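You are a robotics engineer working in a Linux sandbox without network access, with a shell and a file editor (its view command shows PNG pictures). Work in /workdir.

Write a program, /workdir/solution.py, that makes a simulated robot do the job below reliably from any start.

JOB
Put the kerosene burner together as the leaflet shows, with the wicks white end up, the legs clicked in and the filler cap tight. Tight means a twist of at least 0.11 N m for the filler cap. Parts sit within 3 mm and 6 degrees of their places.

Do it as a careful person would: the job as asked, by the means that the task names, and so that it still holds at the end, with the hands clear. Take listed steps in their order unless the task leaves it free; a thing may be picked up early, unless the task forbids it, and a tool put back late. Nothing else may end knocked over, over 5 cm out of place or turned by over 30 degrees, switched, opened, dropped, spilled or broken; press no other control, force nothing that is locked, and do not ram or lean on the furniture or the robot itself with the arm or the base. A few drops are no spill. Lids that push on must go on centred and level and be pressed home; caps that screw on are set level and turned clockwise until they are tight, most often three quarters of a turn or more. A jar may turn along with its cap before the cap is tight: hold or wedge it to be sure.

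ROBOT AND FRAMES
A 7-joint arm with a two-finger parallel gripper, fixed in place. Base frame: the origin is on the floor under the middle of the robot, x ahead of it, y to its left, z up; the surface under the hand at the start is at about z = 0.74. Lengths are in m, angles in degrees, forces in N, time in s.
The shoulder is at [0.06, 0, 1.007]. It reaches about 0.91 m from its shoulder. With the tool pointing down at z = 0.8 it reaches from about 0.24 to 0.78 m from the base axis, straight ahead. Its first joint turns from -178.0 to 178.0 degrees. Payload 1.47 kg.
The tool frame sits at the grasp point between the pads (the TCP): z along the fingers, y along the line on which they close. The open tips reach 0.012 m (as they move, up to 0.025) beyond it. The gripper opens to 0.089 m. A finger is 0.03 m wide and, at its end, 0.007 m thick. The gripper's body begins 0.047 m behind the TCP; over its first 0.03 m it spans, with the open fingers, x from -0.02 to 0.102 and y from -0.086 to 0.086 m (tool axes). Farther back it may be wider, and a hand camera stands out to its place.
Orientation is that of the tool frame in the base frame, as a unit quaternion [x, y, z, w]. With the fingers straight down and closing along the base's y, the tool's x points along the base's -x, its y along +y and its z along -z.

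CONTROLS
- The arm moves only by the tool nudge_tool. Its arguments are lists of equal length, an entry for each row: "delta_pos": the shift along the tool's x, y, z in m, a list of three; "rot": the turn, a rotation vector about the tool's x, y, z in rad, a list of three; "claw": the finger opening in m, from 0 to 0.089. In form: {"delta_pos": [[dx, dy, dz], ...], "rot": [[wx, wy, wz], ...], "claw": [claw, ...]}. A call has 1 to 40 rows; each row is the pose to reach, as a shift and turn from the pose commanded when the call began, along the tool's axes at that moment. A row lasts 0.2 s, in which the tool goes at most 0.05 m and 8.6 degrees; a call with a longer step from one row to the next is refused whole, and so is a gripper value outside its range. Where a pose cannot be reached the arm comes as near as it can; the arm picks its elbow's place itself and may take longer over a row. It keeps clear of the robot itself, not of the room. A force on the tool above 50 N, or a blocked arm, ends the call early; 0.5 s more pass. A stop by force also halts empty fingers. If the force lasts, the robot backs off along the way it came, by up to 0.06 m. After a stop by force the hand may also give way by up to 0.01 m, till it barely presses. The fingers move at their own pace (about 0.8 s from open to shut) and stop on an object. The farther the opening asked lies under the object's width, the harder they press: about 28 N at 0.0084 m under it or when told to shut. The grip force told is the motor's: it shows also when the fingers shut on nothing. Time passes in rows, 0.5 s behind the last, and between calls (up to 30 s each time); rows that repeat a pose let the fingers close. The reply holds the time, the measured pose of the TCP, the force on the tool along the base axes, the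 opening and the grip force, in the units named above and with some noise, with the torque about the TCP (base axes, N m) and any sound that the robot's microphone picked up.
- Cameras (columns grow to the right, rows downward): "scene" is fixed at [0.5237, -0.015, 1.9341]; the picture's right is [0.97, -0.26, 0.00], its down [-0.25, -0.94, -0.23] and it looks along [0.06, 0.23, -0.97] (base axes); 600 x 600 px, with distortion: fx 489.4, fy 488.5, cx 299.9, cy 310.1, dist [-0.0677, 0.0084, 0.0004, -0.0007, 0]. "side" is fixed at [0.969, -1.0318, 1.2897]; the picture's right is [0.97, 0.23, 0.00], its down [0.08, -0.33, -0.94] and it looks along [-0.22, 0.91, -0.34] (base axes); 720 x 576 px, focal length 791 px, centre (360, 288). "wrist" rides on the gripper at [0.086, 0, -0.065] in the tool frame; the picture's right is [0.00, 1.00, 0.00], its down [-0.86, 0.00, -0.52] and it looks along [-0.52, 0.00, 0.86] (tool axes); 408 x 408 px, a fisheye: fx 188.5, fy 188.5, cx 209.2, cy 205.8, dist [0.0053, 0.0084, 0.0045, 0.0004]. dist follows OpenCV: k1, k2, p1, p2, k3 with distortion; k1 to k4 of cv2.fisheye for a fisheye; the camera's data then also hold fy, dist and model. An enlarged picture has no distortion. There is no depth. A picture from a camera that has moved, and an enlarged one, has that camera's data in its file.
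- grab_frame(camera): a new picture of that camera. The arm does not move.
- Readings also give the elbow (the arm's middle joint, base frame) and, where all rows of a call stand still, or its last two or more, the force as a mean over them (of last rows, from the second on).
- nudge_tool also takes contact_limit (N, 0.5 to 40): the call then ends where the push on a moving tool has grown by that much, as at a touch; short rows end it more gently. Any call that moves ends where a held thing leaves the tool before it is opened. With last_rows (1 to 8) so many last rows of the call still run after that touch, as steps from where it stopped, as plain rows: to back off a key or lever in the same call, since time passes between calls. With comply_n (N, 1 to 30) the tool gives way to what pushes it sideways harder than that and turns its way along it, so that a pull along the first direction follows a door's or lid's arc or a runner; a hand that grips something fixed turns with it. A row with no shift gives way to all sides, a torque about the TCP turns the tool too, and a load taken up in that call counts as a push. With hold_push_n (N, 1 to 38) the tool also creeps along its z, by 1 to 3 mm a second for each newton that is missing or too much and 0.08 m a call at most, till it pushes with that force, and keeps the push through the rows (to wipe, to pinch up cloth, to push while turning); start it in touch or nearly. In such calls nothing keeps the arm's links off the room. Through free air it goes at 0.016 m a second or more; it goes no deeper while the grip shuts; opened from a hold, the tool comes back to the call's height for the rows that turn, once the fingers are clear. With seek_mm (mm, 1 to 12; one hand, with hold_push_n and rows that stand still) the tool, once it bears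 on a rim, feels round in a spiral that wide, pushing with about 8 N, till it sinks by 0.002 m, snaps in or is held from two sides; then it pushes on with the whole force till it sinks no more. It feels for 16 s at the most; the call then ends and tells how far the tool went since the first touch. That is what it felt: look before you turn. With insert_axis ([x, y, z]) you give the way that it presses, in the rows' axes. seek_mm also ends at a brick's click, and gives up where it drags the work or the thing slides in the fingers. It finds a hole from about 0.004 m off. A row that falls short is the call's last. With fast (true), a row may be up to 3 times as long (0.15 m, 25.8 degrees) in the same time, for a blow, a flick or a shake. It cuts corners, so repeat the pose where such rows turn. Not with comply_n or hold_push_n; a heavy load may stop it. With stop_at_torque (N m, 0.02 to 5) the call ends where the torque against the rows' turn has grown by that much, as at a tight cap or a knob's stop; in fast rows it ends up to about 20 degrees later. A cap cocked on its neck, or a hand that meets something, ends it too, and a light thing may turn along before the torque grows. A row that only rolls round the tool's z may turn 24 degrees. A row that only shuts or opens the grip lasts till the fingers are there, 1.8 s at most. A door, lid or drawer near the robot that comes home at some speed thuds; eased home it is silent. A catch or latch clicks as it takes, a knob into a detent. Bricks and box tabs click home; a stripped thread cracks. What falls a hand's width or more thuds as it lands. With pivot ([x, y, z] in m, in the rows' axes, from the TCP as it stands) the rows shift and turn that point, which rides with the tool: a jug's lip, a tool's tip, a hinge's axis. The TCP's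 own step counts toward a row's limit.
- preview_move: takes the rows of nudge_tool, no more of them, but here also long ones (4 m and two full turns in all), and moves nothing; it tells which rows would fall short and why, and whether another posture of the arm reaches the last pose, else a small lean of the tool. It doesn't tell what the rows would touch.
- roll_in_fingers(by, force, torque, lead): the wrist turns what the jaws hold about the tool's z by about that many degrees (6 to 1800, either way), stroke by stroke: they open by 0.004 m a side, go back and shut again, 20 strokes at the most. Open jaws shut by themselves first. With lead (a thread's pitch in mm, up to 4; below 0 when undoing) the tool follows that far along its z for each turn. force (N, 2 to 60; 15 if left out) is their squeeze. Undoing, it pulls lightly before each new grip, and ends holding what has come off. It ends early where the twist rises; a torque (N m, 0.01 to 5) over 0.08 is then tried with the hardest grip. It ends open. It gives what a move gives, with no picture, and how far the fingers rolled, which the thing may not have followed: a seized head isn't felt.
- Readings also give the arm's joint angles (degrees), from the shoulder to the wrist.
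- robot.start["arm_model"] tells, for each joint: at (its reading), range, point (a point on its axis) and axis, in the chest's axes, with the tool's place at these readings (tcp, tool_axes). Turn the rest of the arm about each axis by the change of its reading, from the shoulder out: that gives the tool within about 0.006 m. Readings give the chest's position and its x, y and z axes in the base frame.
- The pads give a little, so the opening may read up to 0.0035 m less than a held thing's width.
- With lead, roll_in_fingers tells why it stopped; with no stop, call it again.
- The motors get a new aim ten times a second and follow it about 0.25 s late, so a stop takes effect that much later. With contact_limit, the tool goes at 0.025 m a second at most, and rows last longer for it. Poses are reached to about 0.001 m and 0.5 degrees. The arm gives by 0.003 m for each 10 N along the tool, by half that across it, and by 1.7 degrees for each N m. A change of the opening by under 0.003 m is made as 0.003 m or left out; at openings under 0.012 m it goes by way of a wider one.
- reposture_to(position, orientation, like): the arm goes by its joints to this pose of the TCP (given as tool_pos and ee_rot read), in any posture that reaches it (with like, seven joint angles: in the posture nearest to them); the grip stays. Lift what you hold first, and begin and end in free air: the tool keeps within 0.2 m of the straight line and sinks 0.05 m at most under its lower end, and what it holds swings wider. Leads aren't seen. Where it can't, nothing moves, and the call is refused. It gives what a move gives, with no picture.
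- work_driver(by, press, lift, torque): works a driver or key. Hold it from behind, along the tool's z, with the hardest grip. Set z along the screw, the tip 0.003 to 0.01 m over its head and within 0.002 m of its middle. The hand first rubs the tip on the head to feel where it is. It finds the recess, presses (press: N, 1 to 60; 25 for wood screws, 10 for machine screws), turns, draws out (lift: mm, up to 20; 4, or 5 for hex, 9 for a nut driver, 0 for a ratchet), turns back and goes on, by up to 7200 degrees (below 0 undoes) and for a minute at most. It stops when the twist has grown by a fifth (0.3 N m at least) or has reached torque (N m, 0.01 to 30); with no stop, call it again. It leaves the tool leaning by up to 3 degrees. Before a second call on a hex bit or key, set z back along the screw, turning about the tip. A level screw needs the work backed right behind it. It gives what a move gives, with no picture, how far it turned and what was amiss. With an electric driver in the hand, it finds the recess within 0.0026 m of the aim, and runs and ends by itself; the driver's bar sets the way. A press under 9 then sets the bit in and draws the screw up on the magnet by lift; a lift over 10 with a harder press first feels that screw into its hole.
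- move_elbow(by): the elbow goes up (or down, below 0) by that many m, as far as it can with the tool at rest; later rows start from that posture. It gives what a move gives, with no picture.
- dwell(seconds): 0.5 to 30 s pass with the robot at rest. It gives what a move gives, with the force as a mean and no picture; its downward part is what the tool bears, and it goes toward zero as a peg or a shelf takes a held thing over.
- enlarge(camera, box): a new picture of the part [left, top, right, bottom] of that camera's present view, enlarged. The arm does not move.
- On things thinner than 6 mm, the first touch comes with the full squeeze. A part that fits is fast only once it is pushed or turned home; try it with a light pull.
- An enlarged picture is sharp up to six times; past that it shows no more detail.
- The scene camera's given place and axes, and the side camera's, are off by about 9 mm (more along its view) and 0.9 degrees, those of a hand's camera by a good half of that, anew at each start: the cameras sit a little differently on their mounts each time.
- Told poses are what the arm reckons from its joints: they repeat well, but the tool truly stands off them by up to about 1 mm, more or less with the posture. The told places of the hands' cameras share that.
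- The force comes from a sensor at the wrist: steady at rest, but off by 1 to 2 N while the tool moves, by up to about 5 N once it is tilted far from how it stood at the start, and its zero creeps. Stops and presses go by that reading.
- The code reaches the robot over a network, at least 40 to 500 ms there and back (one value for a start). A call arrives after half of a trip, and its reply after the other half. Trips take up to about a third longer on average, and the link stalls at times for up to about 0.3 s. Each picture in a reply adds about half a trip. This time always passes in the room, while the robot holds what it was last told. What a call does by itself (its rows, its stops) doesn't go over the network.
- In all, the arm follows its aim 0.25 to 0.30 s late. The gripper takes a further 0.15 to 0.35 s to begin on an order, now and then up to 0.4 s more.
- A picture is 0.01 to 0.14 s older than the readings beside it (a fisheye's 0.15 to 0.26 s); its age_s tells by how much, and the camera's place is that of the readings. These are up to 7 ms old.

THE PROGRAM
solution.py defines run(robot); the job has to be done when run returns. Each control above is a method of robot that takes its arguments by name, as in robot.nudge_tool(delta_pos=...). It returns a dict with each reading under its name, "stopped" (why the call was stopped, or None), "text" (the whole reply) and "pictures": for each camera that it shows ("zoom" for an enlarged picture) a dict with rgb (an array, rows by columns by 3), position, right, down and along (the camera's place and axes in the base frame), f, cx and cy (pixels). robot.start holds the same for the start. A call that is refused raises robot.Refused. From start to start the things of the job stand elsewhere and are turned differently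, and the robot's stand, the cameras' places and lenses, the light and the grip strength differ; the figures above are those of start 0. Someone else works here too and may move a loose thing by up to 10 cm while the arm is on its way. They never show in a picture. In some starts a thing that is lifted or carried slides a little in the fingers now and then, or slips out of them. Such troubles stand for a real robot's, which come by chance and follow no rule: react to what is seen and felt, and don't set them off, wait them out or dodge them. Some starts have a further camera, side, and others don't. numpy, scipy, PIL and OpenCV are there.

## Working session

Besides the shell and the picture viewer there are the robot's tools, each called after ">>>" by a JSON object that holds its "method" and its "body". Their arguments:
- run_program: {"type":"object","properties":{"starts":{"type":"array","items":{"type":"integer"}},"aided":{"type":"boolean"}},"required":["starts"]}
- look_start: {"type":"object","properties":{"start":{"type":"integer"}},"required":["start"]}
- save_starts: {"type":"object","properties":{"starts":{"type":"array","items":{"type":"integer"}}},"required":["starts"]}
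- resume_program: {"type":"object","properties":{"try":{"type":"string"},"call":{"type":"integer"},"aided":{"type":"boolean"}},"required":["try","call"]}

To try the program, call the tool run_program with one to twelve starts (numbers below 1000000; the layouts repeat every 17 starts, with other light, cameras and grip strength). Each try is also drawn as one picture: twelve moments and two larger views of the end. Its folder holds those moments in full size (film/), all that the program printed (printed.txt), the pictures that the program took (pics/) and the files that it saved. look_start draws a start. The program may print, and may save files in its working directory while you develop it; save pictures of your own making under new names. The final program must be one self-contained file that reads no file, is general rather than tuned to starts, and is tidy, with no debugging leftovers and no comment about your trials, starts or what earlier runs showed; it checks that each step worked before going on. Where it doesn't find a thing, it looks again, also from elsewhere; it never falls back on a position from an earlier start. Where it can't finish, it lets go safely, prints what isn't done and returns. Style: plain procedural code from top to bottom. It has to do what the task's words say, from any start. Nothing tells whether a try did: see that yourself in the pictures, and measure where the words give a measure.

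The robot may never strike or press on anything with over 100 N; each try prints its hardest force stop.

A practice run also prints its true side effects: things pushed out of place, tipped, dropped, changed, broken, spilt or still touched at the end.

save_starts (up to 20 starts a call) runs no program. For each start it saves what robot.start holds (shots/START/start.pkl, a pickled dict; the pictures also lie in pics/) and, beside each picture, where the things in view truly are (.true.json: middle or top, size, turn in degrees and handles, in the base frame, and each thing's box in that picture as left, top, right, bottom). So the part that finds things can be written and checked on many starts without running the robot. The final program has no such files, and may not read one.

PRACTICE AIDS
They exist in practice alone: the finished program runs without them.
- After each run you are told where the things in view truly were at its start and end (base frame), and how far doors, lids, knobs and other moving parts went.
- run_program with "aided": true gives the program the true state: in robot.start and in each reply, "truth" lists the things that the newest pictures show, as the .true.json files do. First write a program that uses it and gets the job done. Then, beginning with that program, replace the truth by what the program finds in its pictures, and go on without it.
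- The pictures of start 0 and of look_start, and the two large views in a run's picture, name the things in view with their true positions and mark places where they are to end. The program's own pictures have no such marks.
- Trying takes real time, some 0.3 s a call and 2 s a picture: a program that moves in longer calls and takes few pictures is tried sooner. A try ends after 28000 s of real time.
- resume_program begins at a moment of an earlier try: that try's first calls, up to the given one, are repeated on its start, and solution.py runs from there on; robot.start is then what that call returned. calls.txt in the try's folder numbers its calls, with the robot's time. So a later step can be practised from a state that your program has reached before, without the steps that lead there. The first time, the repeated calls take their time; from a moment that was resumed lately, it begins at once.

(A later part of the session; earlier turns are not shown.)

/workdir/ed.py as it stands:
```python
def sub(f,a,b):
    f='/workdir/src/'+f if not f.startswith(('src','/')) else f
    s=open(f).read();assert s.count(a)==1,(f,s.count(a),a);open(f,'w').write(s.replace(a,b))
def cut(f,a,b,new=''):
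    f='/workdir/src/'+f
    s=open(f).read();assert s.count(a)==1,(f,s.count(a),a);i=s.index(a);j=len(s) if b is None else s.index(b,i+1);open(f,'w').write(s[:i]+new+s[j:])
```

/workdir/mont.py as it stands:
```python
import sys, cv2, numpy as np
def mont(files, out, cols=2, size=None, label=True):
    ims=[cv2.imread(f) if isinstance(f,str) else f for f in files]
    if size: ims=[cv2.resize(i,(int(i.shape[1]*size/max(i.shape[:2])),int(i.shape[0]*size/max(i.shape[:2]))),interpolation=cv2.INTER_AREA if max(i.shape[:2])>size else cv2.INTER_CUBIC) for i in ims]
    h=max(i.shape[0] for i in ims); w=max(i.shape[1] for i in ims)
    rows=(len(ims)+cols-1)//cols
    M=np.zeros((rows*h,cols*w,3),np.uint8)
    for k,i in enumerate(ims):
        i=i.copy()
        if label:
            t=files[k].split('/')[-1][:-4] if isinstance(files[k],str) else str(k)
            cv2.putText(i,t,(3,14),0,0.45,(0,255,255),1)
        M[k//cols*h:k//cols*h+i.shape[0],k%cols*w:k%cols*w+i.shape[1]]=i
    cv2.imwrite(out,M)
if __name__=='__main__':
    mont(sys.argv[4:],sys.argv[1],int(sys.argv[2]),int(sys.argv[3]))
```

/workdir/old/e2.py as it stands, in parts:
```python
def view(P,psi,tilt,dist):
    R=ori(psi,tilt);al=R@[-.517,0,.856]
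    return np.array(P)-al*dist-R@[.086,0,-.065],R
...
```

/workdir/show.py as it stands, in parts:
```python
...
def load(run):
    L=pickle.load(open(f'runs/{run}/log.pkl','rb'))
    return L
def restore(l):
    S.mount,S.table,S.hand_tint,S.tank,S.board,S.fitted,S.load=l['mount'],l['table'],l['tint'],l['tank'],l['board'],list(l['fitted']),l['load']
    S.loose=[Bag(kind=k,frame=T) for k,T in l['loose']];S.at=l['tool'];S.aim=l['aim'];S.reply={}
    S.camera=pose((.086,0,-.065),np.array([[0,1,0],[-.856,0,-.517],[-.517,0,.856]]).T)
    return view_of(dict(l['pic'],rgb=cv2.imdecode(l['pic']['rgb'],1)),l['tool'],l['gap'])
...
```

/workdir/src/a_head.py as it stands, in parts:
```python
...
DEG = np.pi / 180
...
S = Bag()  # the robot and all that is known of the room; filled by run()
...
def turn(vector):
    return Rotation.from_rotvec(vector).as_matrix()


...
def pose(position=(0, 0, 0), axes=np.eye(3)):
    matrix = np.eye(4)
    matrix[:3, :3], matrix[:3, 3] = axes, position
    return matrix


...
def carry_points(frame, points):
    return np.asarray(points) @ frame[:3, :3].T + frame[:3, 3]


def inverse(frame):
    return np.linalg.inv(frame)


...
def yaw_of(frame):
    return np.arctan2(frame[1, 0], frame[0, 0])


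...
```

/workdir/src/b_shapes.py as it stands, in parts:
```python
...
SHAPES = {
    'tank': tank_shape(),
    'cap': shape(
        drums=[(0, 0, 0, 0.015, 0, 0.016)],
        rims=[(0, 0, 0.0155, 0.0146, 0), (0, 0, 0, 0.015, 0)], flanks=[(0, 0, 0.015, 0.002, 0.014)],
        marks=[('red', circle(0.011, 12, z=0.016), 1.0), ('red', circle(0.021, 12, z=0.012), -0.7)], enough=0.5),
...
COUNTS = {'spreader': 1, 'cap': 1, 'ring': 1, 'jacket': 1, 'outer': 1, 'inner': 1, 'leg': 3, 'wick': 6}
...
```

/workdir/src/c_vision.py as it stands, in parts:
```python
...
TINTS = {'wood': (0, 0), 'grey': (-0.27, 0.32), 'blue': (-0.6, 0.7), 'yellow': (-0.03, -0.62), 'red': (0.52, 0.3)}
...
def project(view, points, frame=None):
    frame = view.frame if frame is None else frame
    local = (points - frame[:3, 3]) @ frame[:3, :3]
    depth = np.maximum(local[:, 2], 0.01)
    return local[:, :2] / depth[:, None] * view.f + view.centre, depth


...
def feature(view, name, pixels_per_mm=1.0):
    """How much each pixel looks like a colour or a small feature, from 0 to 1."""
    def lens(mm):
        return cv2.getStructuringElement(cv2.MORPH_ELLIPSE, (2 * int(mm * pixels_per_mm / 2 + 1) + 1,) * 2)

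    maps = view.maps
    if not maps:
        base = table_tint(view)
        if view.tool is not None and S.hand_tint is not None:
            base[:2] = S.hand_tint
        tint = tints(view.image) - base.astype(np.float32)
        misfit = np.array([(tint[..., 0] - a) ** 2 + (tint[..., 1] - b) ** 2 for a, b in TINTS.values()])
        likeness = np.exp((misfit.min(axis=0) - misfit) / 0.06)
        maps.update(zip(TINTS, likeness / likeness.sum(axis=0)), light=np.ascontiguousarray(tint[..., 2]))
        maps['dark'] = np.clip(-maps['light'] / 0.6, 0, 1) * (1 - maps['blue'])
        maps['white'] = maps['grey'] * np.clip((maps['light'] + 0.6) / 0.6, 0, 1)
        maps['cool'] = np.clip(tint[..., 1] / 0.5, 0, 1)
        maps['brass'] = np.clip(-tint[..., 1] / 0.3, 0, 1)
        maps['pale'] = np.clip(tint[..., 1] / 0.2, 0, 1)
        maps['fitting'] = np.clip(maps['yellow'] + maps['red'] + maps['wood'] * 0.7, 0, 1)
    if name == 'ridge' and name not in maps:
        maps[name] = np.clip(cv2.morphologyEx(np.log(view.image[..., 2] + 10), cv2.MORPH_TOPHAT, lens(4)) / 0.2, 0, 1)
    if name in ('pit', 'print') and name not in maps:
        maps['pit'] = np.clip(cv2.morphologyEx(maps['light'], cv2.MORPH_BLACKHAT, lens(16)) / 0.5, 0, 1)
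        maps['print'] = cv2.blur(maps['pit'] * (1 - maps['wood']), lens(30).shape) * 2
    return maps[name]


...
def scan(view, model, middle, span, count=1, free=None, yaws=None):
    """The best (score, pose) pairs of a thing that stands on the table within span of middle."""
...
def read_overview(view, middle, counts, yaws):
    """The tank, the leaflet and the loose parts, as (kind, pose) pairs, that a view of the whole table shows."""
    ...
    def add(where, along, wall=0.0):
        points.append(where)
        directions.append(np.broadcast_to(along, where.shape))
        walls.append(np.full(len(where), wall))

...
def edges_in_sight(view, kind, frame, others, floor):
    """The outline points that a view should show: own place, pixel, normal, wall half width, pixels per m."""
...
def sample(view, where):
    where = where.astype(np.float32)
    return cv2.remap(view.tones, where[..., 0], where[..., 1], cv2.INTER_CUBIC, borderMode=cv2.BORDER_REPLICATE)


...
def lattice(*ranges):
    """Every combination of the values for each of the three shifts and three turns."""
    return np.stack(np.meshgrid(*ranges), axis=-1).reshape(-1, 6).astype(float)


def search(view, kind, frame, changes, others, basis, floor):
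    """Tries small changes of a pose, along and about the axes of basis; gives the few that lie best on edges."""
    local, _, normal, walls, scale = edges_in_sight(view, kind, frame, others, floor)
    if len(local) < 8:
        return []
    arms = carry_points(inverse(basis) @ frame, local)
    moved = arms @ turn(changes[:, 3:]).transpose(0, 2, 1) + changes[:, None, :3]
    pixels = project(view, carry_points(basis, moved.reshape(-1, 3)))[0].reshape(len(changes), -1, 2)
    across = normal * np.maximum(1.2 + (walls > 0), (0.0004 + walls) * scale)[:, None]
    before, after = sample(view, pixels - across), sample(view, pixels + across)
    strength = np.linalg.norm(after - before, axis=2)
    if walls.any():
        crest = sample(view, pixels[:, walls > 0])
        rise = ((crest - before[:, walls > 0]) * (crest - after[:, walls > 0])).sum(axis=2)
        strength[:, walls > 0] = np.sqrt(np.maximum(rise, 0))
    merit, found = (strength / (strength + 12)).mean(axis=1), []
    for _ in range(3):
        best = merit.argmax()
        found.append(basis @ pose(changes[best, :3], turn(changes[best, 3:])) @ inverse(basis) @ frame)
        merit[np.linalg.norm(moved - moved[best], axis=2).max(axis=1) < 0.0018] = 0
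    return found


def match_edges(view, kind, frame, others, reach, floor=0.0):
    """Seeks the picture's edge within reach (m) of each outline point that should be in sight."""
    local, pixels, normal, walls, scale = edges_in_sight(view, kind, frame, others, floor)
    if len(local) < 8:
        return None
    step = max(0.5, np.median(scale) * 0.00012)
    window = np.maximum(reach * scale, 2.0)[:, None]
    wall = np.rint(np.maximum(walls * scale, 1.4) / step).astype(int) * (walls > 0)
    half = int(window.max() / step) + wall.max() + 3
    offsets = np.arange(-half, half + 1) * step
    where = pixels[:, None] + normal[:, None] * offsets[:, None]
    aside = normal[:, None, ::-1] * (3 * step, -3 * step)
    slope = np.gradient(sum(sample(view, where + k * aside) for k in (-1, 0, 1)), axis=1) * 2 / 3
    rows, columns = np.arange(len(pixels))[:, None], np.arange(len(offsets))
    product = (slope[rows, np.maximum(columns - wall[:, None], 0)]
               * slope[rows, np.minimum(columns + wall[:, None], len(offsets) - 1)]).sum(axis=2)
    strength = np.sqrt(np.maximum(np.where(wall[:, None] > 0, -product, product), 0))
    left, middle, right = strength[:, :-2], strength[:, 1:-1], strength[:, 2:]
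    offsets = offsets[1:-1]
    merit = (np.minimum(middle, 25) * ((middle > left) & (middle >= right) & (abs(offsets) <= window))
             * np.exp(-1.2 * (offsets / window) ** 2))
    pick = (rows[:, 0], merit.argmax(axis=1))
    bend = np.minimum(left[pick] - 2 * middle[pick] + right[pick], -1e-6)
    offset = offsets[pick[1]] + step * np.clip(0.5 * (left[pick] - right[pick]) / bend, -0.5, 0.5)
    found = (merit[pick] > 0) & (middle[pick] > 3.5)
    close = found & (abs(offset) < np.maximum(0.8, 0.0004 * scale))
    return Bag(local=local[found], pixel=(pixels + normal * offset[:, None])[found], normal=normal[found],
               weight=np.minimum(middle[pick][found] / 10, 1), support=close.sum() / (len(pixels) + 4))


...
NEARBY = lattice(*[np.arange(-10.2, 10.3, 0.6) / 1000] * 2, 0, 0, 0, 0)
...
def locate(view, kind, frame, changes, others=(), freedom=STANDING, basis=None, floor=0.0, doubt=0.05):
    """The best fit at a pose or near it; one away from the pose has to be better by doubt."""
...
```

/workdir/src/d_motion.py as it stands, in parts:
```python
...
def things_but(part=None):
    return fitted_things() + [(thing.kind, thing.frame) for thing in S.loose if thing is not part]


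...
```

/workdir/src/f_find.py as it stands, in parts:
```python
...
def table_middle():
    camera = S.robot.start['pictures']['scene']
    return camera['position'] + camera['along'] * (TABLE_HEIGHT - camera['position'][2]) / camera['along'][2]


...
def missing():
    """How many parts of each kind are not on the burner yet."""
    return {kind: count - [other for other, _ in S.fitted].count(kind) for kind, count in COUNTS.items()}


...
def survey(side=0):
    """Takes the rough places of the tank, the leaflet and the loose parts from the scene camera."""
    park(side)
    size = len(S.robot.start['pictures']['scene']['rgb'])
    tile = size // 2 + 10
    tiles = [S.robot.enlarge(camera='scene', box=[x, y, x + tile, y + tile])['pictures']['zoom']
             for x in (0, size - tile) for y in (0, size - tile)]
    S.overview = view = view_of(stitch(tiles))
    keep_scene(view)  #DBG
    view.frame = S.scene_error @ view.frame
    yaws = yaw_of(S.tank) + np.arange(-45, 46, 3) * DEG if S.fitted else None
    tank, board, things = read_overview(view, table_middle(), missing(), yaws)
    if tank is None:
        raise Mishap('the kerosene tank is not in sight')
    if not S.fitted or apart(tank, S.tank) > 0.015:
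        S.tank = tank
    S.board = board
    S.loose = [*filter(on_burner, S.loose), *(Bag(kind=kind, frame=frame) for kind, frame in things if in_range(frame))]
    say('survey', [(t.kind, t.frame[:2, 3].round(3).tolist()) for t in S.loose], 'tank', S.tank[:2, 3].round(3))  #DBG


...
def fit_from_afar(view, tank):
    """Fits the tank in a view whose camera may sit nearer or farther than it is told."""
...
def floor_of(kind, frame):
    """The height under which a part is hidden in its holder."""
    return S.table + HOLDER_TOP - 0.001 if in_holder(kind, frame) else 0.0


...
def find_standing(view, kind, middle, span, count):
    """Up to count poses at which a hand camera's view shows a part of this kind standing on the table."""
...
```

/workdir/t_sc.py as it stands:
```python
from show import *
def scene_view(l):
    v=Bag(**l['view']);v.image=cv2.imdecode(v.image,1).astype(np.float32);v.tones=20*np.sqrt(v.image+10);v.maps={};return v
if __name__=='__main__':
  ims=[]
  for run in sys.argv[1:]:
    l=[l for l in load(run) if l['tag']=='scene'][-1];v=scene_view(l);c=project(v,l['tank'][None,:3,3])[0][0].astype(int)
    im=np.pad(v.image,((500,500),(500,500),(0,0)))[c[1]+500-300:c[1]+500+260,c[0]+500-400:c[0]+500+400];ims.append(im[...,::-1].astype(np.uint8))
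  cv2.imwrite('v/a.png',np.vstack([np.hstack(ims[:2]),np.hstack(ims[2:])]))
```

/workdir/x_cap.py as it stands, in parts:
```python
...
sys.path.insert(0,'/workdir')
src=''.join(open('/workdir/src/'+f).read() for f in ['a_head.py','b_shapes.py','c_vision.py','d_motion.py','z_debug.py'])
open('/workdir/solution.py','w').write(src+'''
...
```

```bash
cd /workdir; for s in 76 77; do echo == $s; ls -la runs/017_start$s runs/017_start$s/pics; cat runs/017_start$s/printed.txt; cut -c1-220 runs/017_start$s/calls.txt; done; free -m; df -h /workdir /tmp; du -sh runs
```

```text
== 76
runs/017_start76:
total 1020
drwxr-xr-x  4 agent agent   4096 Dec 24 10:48 .
drwxr-xr-x 75 agent agent   4096 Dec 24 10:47 ..
-rw-r--r--  1 agent agent    379 Jan  1  1970 calls.txt
drwxr-xr-x  2 agent agent   4096 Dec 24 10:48 film
-rw-r--r--  1 agent agent 932272 Jan  1  1970 film.png
drwxr-xr-x  2 agent agent   4096 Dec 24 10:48 pics
-rw-r--r--  1 agent agent      0 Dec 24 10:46 printed.txt
-rw-r--r--  1 agent agent  86938 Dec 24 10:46 solution.py

runs/017_start76/pics:
total 4348
drwxr-xr-x 2 agent agent   4096 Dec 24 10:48 .
drwxr-xr-x 4 agent agent   4096 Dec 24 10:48 ..
-rw-r--r-- 1 agent agent    273 Jan  1  1970 000_scene.json
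-rw-r--r-- 1 agent agent 435749 Jan  1  1970 000_scene.png
-rw-r--r-- 1 agent agent    198 Jan  1  1970 000_side.json
-rw-r--r-- 1 agent agent 545194 Jan  1  1970 000_side.png
-rw-r--r-- 1 agent agent    270 Jan  1  1970 000_wrist.json
-rw-r--r-- 1 agent agent 238666 Jan  1  1970 000_wrist.png
-rw-r--r-- 1 agent agent    195 Jan  1  1970 002_zoom.json
-rw-r--r-- 1 agent agent 388851 Jan  1  1970 002_zoom.png
-rw-r--r-- 1 agent agent    194 Jan  1  1970 003_zoom.json
-rw-r--r-- 1 agent agent 447063 Jan  1  1970 003_zoom.png
-rw-r--r-- 1 agent agent    194 Jan  1  1970 004_zoom.json
-rw-r--r-- 1 agent agent 433511 Jan  1  1970 004_zoom.png
-rw-r--r-- 1 agent agent    193 Jan  1  1970 005_zoom.json
-rw-r--r-- 1 agent agent 418673 Jan  1  1970 005_zoom.png
-rw-r--r-- 1 agent agent    202 Jan  1  1970 010_zoom.json
-rw-r--r-- 1 agent agent 240333 Jan  1  1970 010_zoom.png
-rw-r--r-- 1 agent agent    200 Jan  1  1970 013_zoom.json
-rw-r--r-- 1 agent agent 235492 Jan  1  1970 013_zoom.png
-rw-r--r-- 1 agent agent    199 Jan  1  1970 017_zoom.json
-rw-r--r-- 1 agent agent 250112 Jan  1  1970 017_zoom.png
-rw-r--r-- 1 agent agent    199 Jan  1  1970 020_zoom.json
-rw-r--r-- 1 agent agent 235769 Jan  1  1970 020_zoom.png
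-rw-r--r-- 1 agent agent    202 Jan  1  1970 024_zoom.json
-rw-r--r-- 1 agent agent 241811 Jan  1  1970 024_zoom.png
-rw-r--r-- 1 agent agent    200 Jan  1  1970 027_zoom.json
-rw-r--r-- 1 agent agent 247668 Jan  1  1970 027_zoom.png
1 4.0 s reposture_to
2 4.2 s enlarge
3 4.5 s enlarge
4 4.8 s enlarge
5 5.1 s enlarge
6 9.7 s reposture_to
7 11.5 s nudge_tool
8 11.6 s enlarge
9 16.9 s nudge_tool
10 17.1 s enlarge
11 20.6 s nudge_tool
12 26.8 s nudge_tool
13 27.0 s enlarge
14 33.2 s nudge_tool
15 33.4 s enlarge
16 36.5 s nudge_tool
17 42.1 s nudge_tool
18 42.3 s enlarge
19 48.9 s nudge_tool
20 49.0 s enlarge
== 77
runs/017_start77:
total 916
drwxr-xr-x  4 agent agent   4096 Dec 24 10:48 .
drwxr-xr-x 75 agent agent   4096 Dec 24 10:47 ..
-rw-r--r--  1 agent agent    181 Jan  1  1970 calls.txt
drwxr-xr-x  2 agent agent   4096 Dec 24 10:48 film
-rw-r--r--  1 agent agent 824515 Jan  1  1970 film.png
drwxr-xr-x  2 agent agent   4096 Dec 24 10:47 pics
-rw-r--r--  1 agent agent      0 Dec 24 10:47 printed.txt
-rw-r--r--  1 agent agent  86938 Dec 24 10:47 solution.py

runs/017_start77/pics:
total 3520
drwxr-xr-x 2 agent agent   4096 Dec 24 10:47 .
drwxr-xr-x 4 agent agent   4096 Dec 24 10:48 ..
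-rw-r--r-- 1 agent agent    274 Jan  1  1970 000_scene.json
-rw-r--r-- 1 agent agent 469858 Jan  1  1970 000_scene.png
-rw-r--r-- 1 agent agent    196 Jan  1  1970 000_side.json
-rw-r--r-- 1 agent agent 694728 Jan  1  1970 000_side.png
-rw-r--r-- 1 agent agent    272 Jan  1  1970 000_wrist.json
-rw-r--r-- 1 agent agent 198436 Jan  1  1970 000_wrist.png
-rw-r--r-- 1 agent agent    195 Jan  1  1970 002_zoom.json
-rw-r--r-- 1 agent agent 397585 Jan  1  1970 002_zoom.png
-rw-r--r-- 1 agent agent    194 Jan  1  1970 003_zoom.json
-rw-r--r-- 1 agent agent 454967 Jan  1  1970 003_zoom.png
-rw-r--r-- 1 agent agent    194 Jan  1  1970 004_zoom.json
-rw-r--r-- 1 agent agent 466147 Jan  1  1970 004_zoom.png
-rw-r--r-- 1 agent agent    193 Jan  1  1970 005_zoom.json
-rw-r--r-- 1 agent agent 469604 Jan  1  1970 005_zoom.png
-rw-r--r-- 1 agent agent    197 Jan  1  1970 009_zoom.json
-rw-r--r-- 1 agent agent 195181 Jan  1  1970 009_zoom.png
-rw-r--r-- 1 agent agent    201 Jan  1  1970 012_zoom.json
-rw-r--r-- 1 agent agent 195983 Jan  1  1970 012_zoom.png
1 3.5 s reposture_to
2 3.6 s enlarge
3 3.9 s enlarge
4 4.2 s enlarge
5 4.4 s enlarge
6 8.6 s reposture_to
7 10.3 s nudge_tool
8 10.4 s enlarge
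9 15.3 s nudge_tool
10 15.4 s enlarge
               total        used        free      shared  buff/cache   available
Mem:            3984         383        3169          13         661        3601
Swap:              0           0           0
Filesystem      Size  Used Avail Use% Mounted on
/dev/vda        252G  4.7G   77G   6% /
/dev/vda        252G  4.7G   77G   6% /
3.1G	runs
```

```bash
cd /workdir; cat show.py; cat > t_mem.py <<'E'
from show import *
import tracemalloc, resource, time
L=load(sys.argv[1])
print('rss',resource.getrusage(0).ru_maxrss/1e3)
tracemalloc.start()
def peak(tag):
    c,p=tracemalloc.get_traced_memory();print(tag,round(c/1e6),round(p/1e6),'rss',resource.getrusage(0).ru_maxrss//1000);tracemalloc.reset_peak()
l=L[0];v=Bag(**l['view']);v.image=cv2.imdecode(v.image,1).astype(np.float32);v.tones=20*np.sqrt(v.image+10);print(v.image.shape)
S.table=.74;S.hand_tint=None
peak('view')
cam=v.frame;mid=cam[:3,3]+cam[:3,2]*(.74-cam[2,3])/cam[2,2]
t=time.time();r=read_overview(v,mid,COUNTS,None);peak('overview %.1f'%(time.time()-t))
del v,r
seen=set()
for i,l in enumerate(L):
    w=l['tag'].split()
    if l['tag'] in seen and w[0]!='cal' or w[0]=='scene':continue
    seen.add(l['tag'])
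    v=restore(l);t=time.time()
    if w[0]=='cal':
        v.frame=v.told;T=l['items'][0][1]
        fr=scan(v,SHAPES['tank'],T[:3,3],.12,yaws=yaw_of(T)+np.arange(-9,10,3)*DEG)[0][1];F,s=fit_from_afar(v,fr)
    elif w[0]=='wide':
        find_standing(v,w[1],l['items'][0][1][:3,3],.15,missing()[w[1]])
    elif w[0]=='near':
        f0=l['items'][0][1];locate(v,w[1],f0,NEARBY,things_but(),basis=pose(f0[:3,3]),floor=floor_of(w[1],f0))
    elif w[0]=='high':
        changes = lattice(*[np.arange(-9, 9.1, 1) / 1000] * 2, 0, 0, 0, np.arange(-6, 6.1, 1.5) * DEG)
        locate(v,'tank',S.tank,changes,things_but()[1:])
    else: continue
    peak(l['tag']+' %s %.1f'%(v.image.shape,time.time()-t))
E
python3 t_mem.py runs/017_start54
```

```text
from dev import *
import sys
def load(run):
    L=pickle.load(open(f'runs/{run}/log.pkl','rb'))
    return L
def restore(l):
    S.mount,S.table,S.hand_tint,S.tank,S.board,S.fitted,S.load=l['mount'],l['table'],l['tint'],l['tank'],l['board'],list(l['fitted']),l['load']
    S.loose=[Bag(kind=k,frame=T) for k,T in l['loose']];S.at=l['tool'];S.aim=l['aim'];S.reply={}
    S.camera=pose((.086,0,-.065),np.array([[0,1,0],[-.856,0,-.517],[-.517,0,.856]]).T)
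    return view_of(dict(l['pic'],rgb=cv2.imdecode(l['pic']['rgb'],1)),l['tool'],l['gap'])
if __name__=='__main__':
    ims=[];bare=False
    for a in sys.argv[1:]:
        if a=='raw':bare=not bare;continue
        if 'start' in a:L=load(a);continue
        l=L[int(a)];v=restore(l);ims.append(draw(v,[] if bare else l['items'],[t for t in things_but() if t[0]!='tank' or all(k!='tank' for k,_ in l['items'])] if l['tag']!='cal' and l['tag'][:4] not in('wide','near') else [],k=1.5,text=a+' '+l['tag']))
    mont(ims,'v/a.png',3 if len(ims)!=4 else 2,612 if len(ims)<7 else 500)Traceback (most recent call last):
  File "/workdir/t_mem.py", line 3, in <module>
    L=load(sys.argv[1])
  File "/workdir/show.py", line 4, in load
    L=pickle.load(open(f'runs/{run}/log.pkl','rb'))
                  ~~~~^^^^^^^^^^^^^^^^^^^^^^^^^^^^
FileNotFoundError: [Errno 2] No such file or directory: 'runs/runs/017_start54/log.pkl'
```

```bash
cd /workdir; python3 t_mem.py 017_start54; cat dev.py | head -30
```

```text
rss 114.412
(1158, 1160, 3)
view 32 48 rss 163
overview 3.2 113 184 rss 311
cal (408, 408, 3) 2.0 94 437 rss 581
cal (408, 408, 3) 1.7 94 421 rss 581
cal (408, 408, 3) 1.6 94 421 rss 581
cal (408, 408, 3) 2.5 94 423 rss 581
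cal (408, 408, 3) 2.6 94 412 rss 581
cal (408, 408, 3) 2.4 94 417 rss 581
cal (408, 408, 3) 2.6 94 423 rss 581
wide cap (408, 408, 3) 0.6 93 102 rss 581
near cap (408, 408, 3) 0.3 85 99 rss 581
high cap (408, 408, 3) 1.2 85 342 rss 581
wide wick (408, 408, 3) 2.2 93 102 rss 581
near wick (408, 408, 3) 0.3 93 102 rss 581
high wick (408, 408, 3) 1.3 85 313 rss 581
wide inner (408, 408, 3) 0.9 94 103 rss 581
near inner (408, 408, 3) 0.3 85 100 rss 581
high inner (408, 408, 3) 1.2 85 318 rss 581
wide outer (408, 408, 3) 1.4 94 124 rss 581
near outer (408, 408, 3) 0.5 85 109 rss 581
high outer (408, 408, 3) 1.2 85 284 rss 581
wide spreader (408, 408, 3) 1.1 93 106 rss 581
near spreader (408, 408, 3) 0.4 85 99 rss 581
high spreader (408, 408, 3) 0.9 85 215 rss 581
wide jacket (408, 408, 3) 1.5 94 127 rss 581
near jacket (408, 408, 3) 0.5 85 114 rss 581
high jacket (408, 408, 3) 0.9 85 225 rss 581
wide leg (408, 408, 3) 1.9 93 105 rss 581
near leg (408, 408, 3) 0.4 93 102 rss 581
high leg (408, 408, 3) 0.4 85 154 rss 581
wide ring (408, 408, 3) 1.7 93 144 rss 581
near ring (408, 408, 3) 0.5 85 135 rss 581
high ring (408, 408, 3) 0.7 85 156 rss 581
import glob,pickle,json,cv2,numpy as np,time
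from mont import mont
np.set_printoptions(precision=4,suppress=True,linewidth=200)
exec(''.join(open(f).read() for f in sorted(glob.glob('/workdir/src/*.py'))))
def reset(): S.homes=[];S.load=None;S.mount=np.eye(4);S.table=.74;S.hand_tint=None
reset()
KIND={'kerosene tank':'tank','filler cap':'cap','wick tube':'wick','inner flame tube':'inner','outer flame tube':'outer','flame spreader':'spreader','burner jacket':'jacket','burner leg':'leg','pot ring':'ring'}
def truth_things(T):
    out=[]
    for t in T:
        if t['name'] not in KIND:continue
        k=KIND[t['name']];y=np.radians(t['yaw']);c=np.array(t['centre'][:2])
        if k=='tank':c=c+.004*np.array([-np.sin(y),np.cos(y)])
        out.append((k,upright(*c,t['foot_top_z'][0],y)))
    return out
def start_truth(s): return truth_things(json.load(open(f'/workdir/shots/{s%17}/pics/000_scene.true.json'))['things'])
def draw(view,items,others=(),k=2,text='',floor=0):
    im=cv2.resize(cv2.cvtColor(np.clip(view.image,0,255).astype(np.uint8),cv2.COLOR_RGB2BGR),None,fx=k,fy=k,interpolation=cv2.INTER_CUBIC)
    for n,(kind,T) in enumerate(items):
        P=carry_points(T,outline(kind,T,view)[0]);P=P[~hidden(P,view,list(items)+list(others))&(P[:,2]>floor)]
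        for u in (project(view,P)[0]+.5)*k-.5:
            if abs(u).max()<5000:cv2.circle(im,(int(u[0]*16),int(u[1]*16)),16,[(0,255,0),(255,0,255),(0,255,255)][n%3],-1,cv2.LINE_AA,4)
    cv2.putText(im,text,(3,30),0,.55,(0,255,255),2)
    return im
```

```bash
cd /workdir; cat ed.py; python3 - <<'E'
from ed import *
cut('c_vision','def search(','def match_edges(','''def search(view, kind, frame, changes, others, basis, floor):
    """Tries small changes of a pose, along and about the axes of basis; gives the few that lie best on edges."""
    def moved(points, some):
        return points @ turn(some[:, 3:]).transpose(0, 2, 1) + some[:, None, :3]

    def merits(some):
        pixels = project(view, carry_points(basis, moved(arms, some).reshape(-1, 3)))[0].reshape(len(some), -1, 2)
        before, after = sample(view, pixels - across), sample(view, pixels + across)
        strength = np.linalg.norm(after - before, axis=2)
        if walls.any():
            crest = sample(view, pixels[:, walls > 0])
            rise = ((crest - before[:, walls > 0]) * (crest - after[:, walls > 0])).sum(axis=2)
            strength[:, walls > 0] = np.sqrt(np.maximum(rise, 0))
        return (strength / (strength + 12)).mean(axis=1)

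    local, _, normal, walls, scale = edges_in_sight(view, kind, frame, others, floor)
    if len(local) < 8:
        return []
    arms = carry_points(inverse(basis) @ frame, local)
    across = normal * np.maximum(1.2 + (walls > 0), (0.0004 + walls) * scale)[:, None]
    merit = np.concatenate([merits(changes[first:first + 100]) for first in range(0, len(changes), 100)])
    places, found = moved(arms[::len(arms) // 40 + 1], changes), []
    for _ in range(3):
        best = merit.argmax()
        found.append(basis @ pose(changes[best, :3], turn(changes[best, 3:])) @ inverse(basis) @ frame)
        merit[np.linalg.norm(places - places[best], axis=2).max(axis=1) < 0.0018] = 0
    return found


''')
E
sed -n '/^def search/,/^def match_edges/p' src/c_vision.py | tail -8
```

```text
def sub(f,a,b):
    f='/workdir/src/'+f if not f.startswith(('src','/')) else f
    s=open(f).read();assert s.count(a)==1,(f,s.count(a),a);open(f,'w').write(s.replace(a,b))
def cut(f,a,b,new=''):
    f='/workdir/src/'+f
    s=open(f).read();assert s.count(a)==1,(f,s.count(a),a);i=s.index(a);j=len(s) if b is None else s.index(b,i+1);open(f,'w').write(s[:i]+new+s[j:])
    for _ in range(3):
        best = merit.argmax()
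        found.append(basis @ pose(changes[best, :3], turn(changes[best, 3:])) @ inverse(basis) @ frame)
        merit[np.linalg.norm(moved - moved[best], axis=2).max(axis=1) < 0.0018] = 0
    return found


def match_edges(view, kind, frame, others, reach, floor=0.0):Traceback (most recent call last):
  File "<stdin>", line 2, in <module>
  File "/workdir/ed.py", line 6, in cut
    s=open(f).read();assert s.count(a)==1,(f,s.count(a),a);i=s.index(a);j=len(s) if b is None else s.index(b,i+1);open(f,'w').write(s[:i]+new+s[j:])
      ~~~~^^^
FileNotFoundError: [Errno 2] No such file or directory: '/workdir/src/c_vision'
```

```bash
cd /workdir; python3 - <<'E'
from ed import *
cut('c_vision.py','def search(','def match_edges(','''def search(view, kind, frame, changes, others, basis, floor):
    """Tries small changes of a pose, along and about the axes of basis; gives the few that lie best on edges."""
    def moved(points, some):
        return points @ turn(some[:, 3:]).transpose(0, 2, 1) + some[:, None, :3]

    def merits(some):
        pixels = project(view, carry_points(basis, moved(arms, some).reshape(-1, 3)))[0].reshape(len(some), -1, 2)
        before, after = sample(view, pixels - across), sample(view, pixels + across)
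        strength = np.linalg.norm(after - before, axis=2)
        if walls.any():
            crest = sample(view, pixels[:, walls > 0])
            rise = ((crest - before[:, walls > 0]) * (crest - after[:, walls > 0])).sum(axis=2)
            strength[:, walls > 0] = np.sqrt(np.maximum(rise, 0))
        return (strength / (strength + 12)).mean(axis=1)

    local, _, normal, walls, scale = edges_in_sight(view, kind, frame, others, floor)
    if len(local) < 8:
        return []
    arms = carry_points(inverse(basis) @ frame, local)
    across = normal * np.maximum(1.2 + (walls > 0), (0.0004 + walls) * scale)[:, None]
    merit = np.concatenate([merits(changes[first:first + 100]) for first in range(0, len(changes), 100)])
    places, found = moved(arms[::len(arms) // 40 + 1], changes), []
    for _ in range(3):
        best = merit.argmax()
        found.append(basis @ pose(changes[best, :3], turn(changes[best, 3:])) @ inverse(basis) @ frame)
        merit[np.linalg.norm(places - places[best], axis=2).max(axis=1) < 0.0018] = 0
    return found


''')
sub('c_vision.py','''        misfit = np.array([(tint[..., 0] - a) ** 2 + (tint[..., 1] - b) ** 2 for a, b in TINTS.values()])
        likeness = np.exp((misfit.min(axis=0) - misfit) / 0.06)
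        maps.update(zip(TINTS, likeness / likeness.sum(axis=0)), light=np.ascontiguousarray(tint[..., 2]))
''','''        for colour, (a, b) in TINTS.items():
            maps[colour] = np.exp(-np.minimum(((tint[..., 0] - a) ** 2 + (tint[..., 1] - b) ** 2) / 0.06, 80))
        total = sum(maps.values())
        for colour in TINTS:
            maps[colour] /= total
        maps['light'] = np.ascontiguousarray(tint[..., 2])
''')
sub('f_find.py','''    tank, board, things = read_overview(view, table_middle(), missing(), yaws)
''','''    tank, board, things = read_overview(view, table_middle(), missing(), yaws)
    view.maps, view.tones = {}, None
''')
E
python3 t_mem.py 017_start54 | head -14; python3 t_bench.py 017_start54 017_start7{0,1,2,3,4,5,8,9} 017_start80
```

```text
rss 114.224
(1158, 1160, 3)
view 32 48 rss 163
overview 3.3 113 184 rss 308
cal (408, 408, 3) 1.5 94 113 rss 308
cal (408, 408, 3) 1.5 94 108 rss 308
cal (408, 408, 3) 1.9 94 108 rss 308
cal (408, 408, 3) 1.3 94 108 rss 308
cal (408, 408, 3) 1.4 94 108 rss 308
cal (408, 408, 3) 1.5 94 108 rss 308
cal (408, 408, 3) 1.7 94 108 rss 308
wide cap (408, 408, 3) 0.5 93 100 rss 308
near cap (408, 408, 3) 0.3 85 99 rss 308
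high cap (408, 408, 3) 0.7 85 96 rss 308
017_start54 6 cal 0.56
017_start54 14 wide wick 5 6 [0.6 1.  0.9 1.4 1.4]
017_start70 14 wide wick 5 6 [1.6 1.2 1.7 1.9 1.7]
017_start78 9 near cap 0.0 5.6
017_start79 62 wide jacket 1 1 [3.5]
017_start80 6 cal 0.54
017_start80 14 wide wick 5 6 [1.4 0.7 0.7 1.2 0.8]
017_start80 19 wide wick 4 5 [0.7 1.4 1.1 0.7]
017_start80 29 wide wick 2 3 [0.6 1. ]
cal 70 sup [0.54 0.7  0.87] err [0. 0. 0.]
near cap 11 sup [0.   0.78 0.8 ] err [1.6 2.1 5.6]
near inner 10 sup [0.64 0.71 0.78] err [1.4 2.2 2.3]
near jacket 10 sup [0.58 0.63 0.84] err [1.5 1.8 1.8]
near leg 31 sup [0.91 0.91 0.93] err [1.5 2.  2.3]
near outer 11 sup [0.8  0.8  0.83] err [1.6 2.1 2.2]
near ring 16 sup [0.81 0.82 0.87] err [1.4 2.  2.3]
near spreader 10 sup [0.81 0.81 0.83] err [1.4 2.1 2.6]
near wick 60 sup [0.69 0.78 0.86] err [1.4 2.  2.4]
wide cap 12 sup [0. 0. 0.] err [1.3 1.9 2.2]
wide inner 10 sup [0. 0. 0.] err [1.1 2.2 2.3]
wide jacket 10 sup [0. 0. 0.] err [1.6 2.1 3.5]
wide leg 62 sup [0. 0. 0.] err [1.5 2.2 2.7]
wide outer 12 sup [0. 0. 0.] err [1.4 2.1 2.5]
wide ring 16 sup [0. 0. 0.] err [1.4 2.  2.6]
wide spreader 10 sup [0. 0. 0.] err [1.4 2.1 2.7]
wide wick 208 sup [0. 0. 0.] err [1.5 2.  3. ]
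```

```bash
cd /workdir; for s in 54 75 78; do echo == $s; grep -n -B6 -A22 "MISHAP" runs/017_start$s/log.txt | grep -v "  find" | cut -c1-190; done; grep -c . runs/017_start*/log.txt; grep -E "MISSED|STOPPED|moved|LOST|refused" runs/017_start*/log.txt | cut -c1-200
```

```text
== 54
== 75
158-[884] #76 wide ring
159-[889] #77 near ring 0.86 [-0.061 -0.549 -0.378]
160-[896] gripped ring 0.0059 28.10 lean 0
161-[902] HEARD ['heard: thud']
162-[902] STOPPED stopped in row 10: the held thing left the tool; the commanded pose is now the measured one
163:[902] MISHAP the pot ring slipped out of the fingers
164-[902] #78 mishap
165-[906] #79 scene
166-[906] survey [('ring', [0.71, 0.239])] tank [0.411 0.404]
168-[919] #80 wide ring
169-[924] #81 near ring 0.82 [-0.605  0.074 -0.198]
170-[931] gripped ring 0.0059 27.40 lean 0
171-[941] #82 high ring tank 0.72 [ 0.8 -0.1] -0.2 load 0.78 [ 0.4 -0.5 -0.8] [-0.1 -0.1  0.2]
172-[944] #83 low ring tank 0.77 [-0.1 -0.2] 0.2 load 0.76 [ 0.1 -0.2 -1.3] [-0.  -0.1  0.2]
173-[950] insert ring True short -1.0 [-0.2, 0.4, -3.0] 0.0059
174-[957] #84 seat ring 0.73 [-0.255  0.446 -0.534] 0.25
== 78
138-[702] push 18 short -0.8 [-2.9, 1.6, 2.0]
140-[713] #71 wide leg
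141-[716] #72 near leg 0.95 [ 0.214 -0.279  0.108]
142-[723] gripped leg 0.0148 28.20 lean 15
143-[725] STOPPED stopped in row 8: the held thing left the tool; the commanded pose is now the measured one
144:[725] MISHAP the burner leg slipped out of the fingers
145-[725] #73 mishap
146-[730] #74 scene
147-[730] survey [('ring', [0.593, -0.63]), ('leg', [0.402, -0.523]), ('leg', [0.405, -0.474])] tank [ 0.635 -0.306]
149-[745] #75 wide leg
150-[748] #76 near leg 0.95 [-0.095  0.409  0.085]
151-[755] gripped leg 0.0148 27.50 lean 15
152-[765] #77 high leg tank 0.83 [ 1.2 -0.4] -0.0
153-[768] #78 low leg tank 0.87 [-0.4  0.2] -0.0
154-[774] insert leg True short 0.5 [0.0, -0.2, 0.7] 0.0144
155-[776] HEARD ['heard: snap']
156-[776] push 18 short -0.9 [-2.6, 0.3, 1.0]
159-[790] #79 wide leg
160-[793] #80 near leg 0.91 [ 0.782 -0.114  0.049]
161-[800] gripped leg 0.0148 27.90 lean 0
162-[809] #81 high leg tank 0.87 [0.1 0.7] -0.1
163-[811] #82 low leg tank 0.88 [-0.3 -0.3] -0.0
164-[818] insert leg True short 0.6 [-0.3, 0.1, 0.9] 0.0148
165-[820] HEARD ['heard: snap']
166-[820] push 18 short -1.5 [-3.1, 1.8, 1.0]
runs/017_start54/log.txt:165
runs/017_start70/log.txt:160
runs/017_start71/log.txt:165
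runs/017_start72/log.txt:169
runs/017_start73/log.txt:164
runs/017_start74/log.txt:157
runs/017_start75/log.txt:174
runs/017_start78/log.txt:179
runs/017_start79/log.txt:163
runs/017_start80/log.txt:167
runs/017_start73/log.txt:[554] moved outer 0.10
runs/017_start75/log.txt:[902] STOPPED stopped in row 10: the held thing left the tool; the commanded pose is now the measured one
runs/017_start78/log.txt:[76] moved cap 0.07
runs/017_start78/log.txt:[725] STOPPED stopped in row 8: the held thing left the tool; the commanded pose is now the measured one
runs/017_start80/log.txt:[391] moved wick 0.04
```

```bash
cd /workdir; cat x_drop.py; for r in runs/015_start*; do echo == $r; cut -c1-200 $r/printed.txt; done; grep -h -B3 "slipped" runs/01[1-7]_start*/log.txt | grep -E "gripped|slipped|STOPPED" | cut -c1-120
```

```text
def run(robot):
    vars(S).update(robot=robot, mount=np.eye(4), scene_error=np.eye(4), table=TABLE_HEIGHT, hand_tint=None,
                   tank=None, board=None, loose=[], fitted=[], emptied=[], load=None, claw=OPEN, tight=False)
    note(robot.start)
    S.aim = S.at.copy()
    S.camera = inverse(S.at) @ view_of(robot.start['pictures']['wrist']).told
    rng = np.random.default_rng(int(S.at[0, 3] * 1e5))
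    persist(learn_camera)
    global COUNTS
    order = [s for s in seats() if s[0] != 'ring']
    order = [order[i] for i in (7, 8, 10, 9, 0, 1, 2, 3, 4, 5, 11, 12, 13)]
    counts = dict(COUNTS)
    for kind, seat in order:
        try:
            take(kind, seat)
            f = rng.uniform(0.15, 1)
            top = drawn_in(overhead(S.aim, S.load), S.load)
            load = S.load
            if f < 0.5:
                move(between(S.aim, top, f * 2))
                S.load = None
                set_fingers(S.way.hold.width + 0.004)
            else:
                move(top)
                goal = drawn_in(overhead(tool_for(HANDLING[kind].entry), S.load), S.load)
                goal = pose(goal[:3, 3], top[:3, :3])
                rows = glide(top, between(top, goal, 0.6))
                n = int(len(rows) * (f - 0.5) * 1.2)
                S.load = None
                rows = [inverse(S.aim) @ r for r in rows]
                note(robot.nudge_tool(delta_pos=[r[:3, 3].tolist() for r in rows], rot=[turn_vector(r[:3, :3]).tolist() for r in rows],
                                      claw=[0.0 if i < n else S.way.hold.width + 0.004 for i in range(len(rows))]))
                S.aim = S.aim @ rows[-1]
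            COUNTS[kind] -= 1
            say('DROP', kind, f, 'foot', (S.at @ load[1])[:3, 3].round(3).tolist(), 'from', S.way.start[:3, 3].round(3).tolist())
            set_fingers(OPEN)
            move(drawn_in(overhead(S.aim)))
        except Mishap as m:
            say('MISHAP', m)
    COUNTS.update(counts)
    survey()
    truth = robot.grab_frame(camera='scene')['truth']
    LOG[-1]['truth'] = truth
    for t in truth:
        say('END', t['name'], t['centre'], t['tilt'], t['yaw'], t['size'])
    for t in truth:
        c = np.array(t['centre'])
        if t['tilt'] > 20 and c[2] > 0.7:
            try:
                above = drawn_in(pose((c[0], c[1], S.table + 0.17), hand_axes(bearing(c) + rng.uniform(-2, 2))))
                travel(above, OPEN)
                record('fallen ' + t['name'], look(around(c, 0.12, 0.03)), [])
            except Mishap as m:
                say('MISHAP', m)
    finish_log()
== runs/015_start1
TOPPLED inner [([0.259, 0.548, 0.766], 90)] -> [([0.259, 0.55, 0.775], 0)]
TOPPLED leg [([0.445, 0.068, 0.747], 90)] -> []
TOPPLED outer [([0.365, 0.598, 0.778], 0)] MISHAP the outer flame tube was not found
TOPPLED jacket [([0.134, 0.659, 0.801], 90)] -> [([0.135, 0.662, 0.788], 0)]
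TOPPLED wick [([0.105, 0.43, 0.746], 90)] MISHAP the wick slipped out of the fingers
TOPPLED leg [([0.672, 0.123, 0.759], 90)] MISHAP the burner leg was not found
fitted 0 time 583.5
== runs/015_start3
TOPPLED inner [([0.296, 0.537, 0.766], 90)] -> [([0.296, 0.537, 0.775], 0)]
TOPPLED leg [([0.639, 0.095, 0.748], 90)] -> []
TOPPLED outer [([0.499, 0.42, 0.778], 0)] MISHAP the outer flame tube was not found
TOPPLED jacket [([0.475, 0.536, 0.788], 0)] MISHAP the burner jacket was not found
TOPPLED wick [([0.309, 0.429, 0.746], 90)] -> []
TOPPLED leg [([0.713, 0.1, 0.748], 90)] -> [([0.662, 0.026, 0.816], 180)]
fitted 0 time 710.6
== runs/015_start4
TOPPLED inner [([0.085, 0.565, 0.766], 90)] -> []
TOPPLED leg [] MISHAP the burner leg was not found
MISHAP the outer flame tube slipped out of the fingers
TOPPLED jacket [] MISHAP the burner jacket was not found
TOPPLED wick [] MISHAP the wick was not found
TOPPLED leg [] -> []
fitted 0 time 519.1
== runs/015_start8
TOPPLED inner [([0.217, 0.393, 0.766], 90)] MISHAP the inner flame tube slipped out of the fingers
TOPPLED leg [([0.609, -0.023, 0.761], 104)] -> [([0.515, -0.036, 0.759], 102)]
TOPPLED outer [([0.483, 0.354, 0.788], 90)] -> [([0.482, 0.351, 0.778], 180)]
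TOPPLED jacket [([0.238, 0.669, 0.788], 0)] MISHAP the burner jacket was not found
TOPPLED wick [([-0.49, 0.96, 0.006], 90)] MISHAP the wick was not found
TOPPLED leg [([0.515, -0.036, 0.759], 102), ([0.45, -0.21, 0.008], 90)] MISHAP the arm did not get where it was sent
fitted 0 time 724.6
[587] gripped inner 0.0508 27.50 lean 0
[593] STOPPED stopped in row 8: the held thing left the tool; the commanded pose is now the measured one
[593] MISHAP the inner flame tube slipped out of the fingers
[547] gripped inner 0.0512 25.30 lean 0
[550] STOPPED stopped in row 8: the held thing left the tool; the commanded pose is now the measured one
[550] MISHAP the inner flame tube slipped out of the fingers
[566] gripped outer 0.0053 22.70 lean 0
[571] STOPPED stopped in row 9: the held thing left the tool; the commanded pose is now the measured one
[571] MISHAP the outer flame tube slipped out of the fingers
[529] STOPPED stopped in row 1: the held thing left the tool; the commanded pose is now the measured one
[529] MISHAP the wick slipped out of the fingers
[233] gripped outer 0.0061 28.00 lean 15
[243] STOPPED stopped in row 20: the held thing left the tool; the commanded pose is now the measured one
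[243] MISHAP the outer flame tube slipped out of the fingers
[171] STOPPED stopped in row 16: the held thing left the tool; the commanded pose is now the measured one
[171] MISHAP the inner flame tube slipped out of the fingers
[896] gripped ring 0.0059 28.10 lean 0
[902] STOPPED stopped in row 10: the held thing left the tool; the commanded pose is now the measured one
[902] MISHAP the pot ring slipped out of the fingers
[723] gripped leg 0.0148 28.20 lean 15
[725] STOPPED stopped in row 8: the held thing left the tool; the commanded pose is now the measured one
[725] MISHAP the burner leg slipped out of the fingers
```

```bash
cd /workdir; cat t_rise.py; cat t_rise2.py; sed -n 1,200p runs/016_start7/log.txt | grep -v -E "cal|  find|survey" | tail -22 | cut -c1-170
```

```text
from t_sc import *
rng=np.random.default_rng(0)
for run in sys.argv[1:]:
    L=load(run);l=[x for x in L if x['tag']=='wide cap'][0];restore(l);all_=list(S.loose);S.reply={'time_s':0}
    out=[]
    for k in ('inner','outer','jacket','leg','wick'):
        me=[t for t in all_ if t.kind==k];S.homes=[(k,t.frame) for t in me]
        gone={'wick':('cap','wick'),'inner':('cap','wick','inner'),'outer':('cap','wick','inner','outer'),'jacket':('cap','wick','inner','outer','jacket','spreader'),'leg':('cap','wick','inner','outer','jacket','spreader','leg')}[k]
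        S.loose=[t for t in all_ if t.kind not in gone];ok=[];n=0;t0=time.time()
        while n<5:
            m=SHAPES[k];c=me[0].frame[:2,3]+rng.normal(0,.06,2);F=upright(*c,S.table+m.radius,rng.uniform(0,6.28))@pose(axes=turn((0,np.pi/2,0)))@pose(-m.height/2*UP)
            P=hull_points(k,F)
            if gaps(P,np.zeros(len(P)),pillars(things_but())).min()<0.002:continue
            n+=1;w=plan_rising(Bag(kind=k,frame=F));ok.append(round(np.arcsin(np.clip(w.hold.tool[2,0],-1,1))/DEG) if w else None)
        out.append(f'{k} {ok} {(time.time()-t0)/5:.1f}s')
    print(run,' | '.join(out))
from t_sc import *
rng=np.random.default_rng(0)
for run in sys.argv[1:]:
    L=load(run);l=[x for x in L if x['tag']=='wide cap'][0];restore(l);all_=list(S.loose);S.reply={'time_s':0}
    for k in ('inner','outer','jacket','leg','wick'):
        me=[t for t in all_ if t.kind==k];S.homes=[(k,t.frame) for t in me]
        gone={'wick':('cap','wick'),'inner':('cap','wick','inner'),'outer':('cap','wick','inner','outer'),'jacket':('cap','wick','inner','outer','jacket','spreader'),'leg':('cap','wick','inner','outer','jacket','spreader','leg')}[k]
        S.loose=[t for t in all_ if t.kind not in gone];n=0
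        while n<5:
            m=SHAPES[k];c=me[0].frame[:2,3]+rng.normal(0,.06,2);yaw=rng.uniform(0,6.28);F=upright(*c,S.table+m.radius,yaw)@pose(axes=turn((0,np.pi/2,0)))@pose(-m.height/2*UP)
            P=hull_points(k,F);g=gaps(P,np.zeros(len(P)),pillars(things_but())).min()
            if g<0.002:continue
            n+=1;w=plan_rising(Bag(kind=k,frame=F))
            if w or k=='wick':continue
            print(run,k,'r %.2f dir %.0f gap %.3f'%(np.linalg.norm(c-SHOULDER[:2]),wrap(yaw-bearing(c))/DEG,g))
            op=HANDLING[k].width+HANDLING[k].wide;tubes=pillars(things_but());row=[]
            for hold in sorted(rising_holds(k),key=lambda h:h.tool[2,0])[::2]:
                for start in [e@upright(0,0,0,s) for e in [F]+[F@pose(m.height*UP,turn((np.pi,0,0)))]*(not m.foot) for s in (0,np.pi)]:
                    tool=start@hold.tool
                    if tool[2,2]<0 and spare(tool)>0: row.append('%d:sw%d cr%.0f put%.0f'%(round(np.arcsin(np.clip(hold.tool[2,0],-1,1))/DEG),swivel(tool)/DEG,crowding_cost(tool,op,tubes),min(best_spin(k,h,hold.tool,op,things_but(),.05)[0] for _,h in S.homes)))
            print('    ',' | '.join(row))
[532] set down 7 [-0.6 -2.4 15.7] [ 73.   16.9  16.  136.5 -94.   53.2 146.3]
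[534] set down 8 [ 3.1  0.9 15.5] [ 72.7  17.4  15.8 135.8 -94.3  53.  146. ]
[537] set down 9 [-2.9  1.  15.4] [ 73.   17.4  16.4 135.8 -93.7  53.6 146.1]
[539] set down 10 [ 1.9 -2.7 15.4] [ 72.4  16.9  16.2 136.5 -94.4  53.1 146.3]
[542] set down 11 [ 1.2  2.9 15.4] [ 72.5  17.7  16.4 135.5 -94.1  53.4 145.9]
[544] set down 12 [-2.5 -1.3 15.7] [ 72.6  17.1  16.8 136.3 -93.8  53.6 146.3]
[546] set down 13 [ 3.6 -0.8 15.6] [ 71.9  17.2  16.5 136.2 -94.6  53.1 146.2]
[549] set down 14 [-2.1  3.  15.1] [ 72.4  17.8  17.  135.5 -93.8  53.8 146. ]
[551] set down 15 [-0.3 -3.2 15.7] [ 71.9  16.8  17.  136.6 -93.9  53.2 145.8]
[554] set down 16 [ 3.1  2.6 15.5] [ 71.6  17.6  16.9 135.5 -94.1  53.1 145.2]
[556] set down 17 [-4.   0.6 15.4] [ 72.   17.4  17.6 135.9 -93.3  53.7 145.5]
[558] set down 18 [ 2.9 -2.7 15.6] [ 71.2  16.9  17.2 136.5 -94.3  53.  145.7]
[561] set down 19 [-0.3  4.1 15.4] [ 71.5  17.9  17.5 135.2 -93.7  53.6 145.2]
[563] set down 20 [-2.4 -2.7 15.4] [ 71.4  17.   17.8 136.5 -93.7  53.6 145.7]
[566] set down 21 [ 4.2  0.7 15.5] [ 70.8  17.5  17.5 135.8 -94.4  53.1 145.4]
[568] set down 22 [-3.2  2.2 15.6] [ 71.3  17.7  18.2 135.5 -93.5  53.9 145.3]
[570] set down 23 [ 0.7 -3.6 15.5] [ 70.8  16.9  18.  136.7 -94.1  53.4 145.8]
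[573] set down 24 [ 2.4  4.  15.1] [ 70.6  18.   18.  135.1 -94.1  53.5 145.1]
[575] set down 25 [-3.8 -0.7 15.6] [ 71.   17.3  18.6 136.1 -93.5  54.  145.6]
[578] set down 26 [ 3.9 -2.2 15.6] [ 70.1  17.1  18.2 136.3 -94.6  53.3 145.6]
[581] set down 27 [-1.2  4.9 -0.4] [ 70.9  20.9  18.4 134.3 -95.7  54.7 147.5]
[596] RESULT wick [([0.234, 0.567, 0.772], 12)]
```

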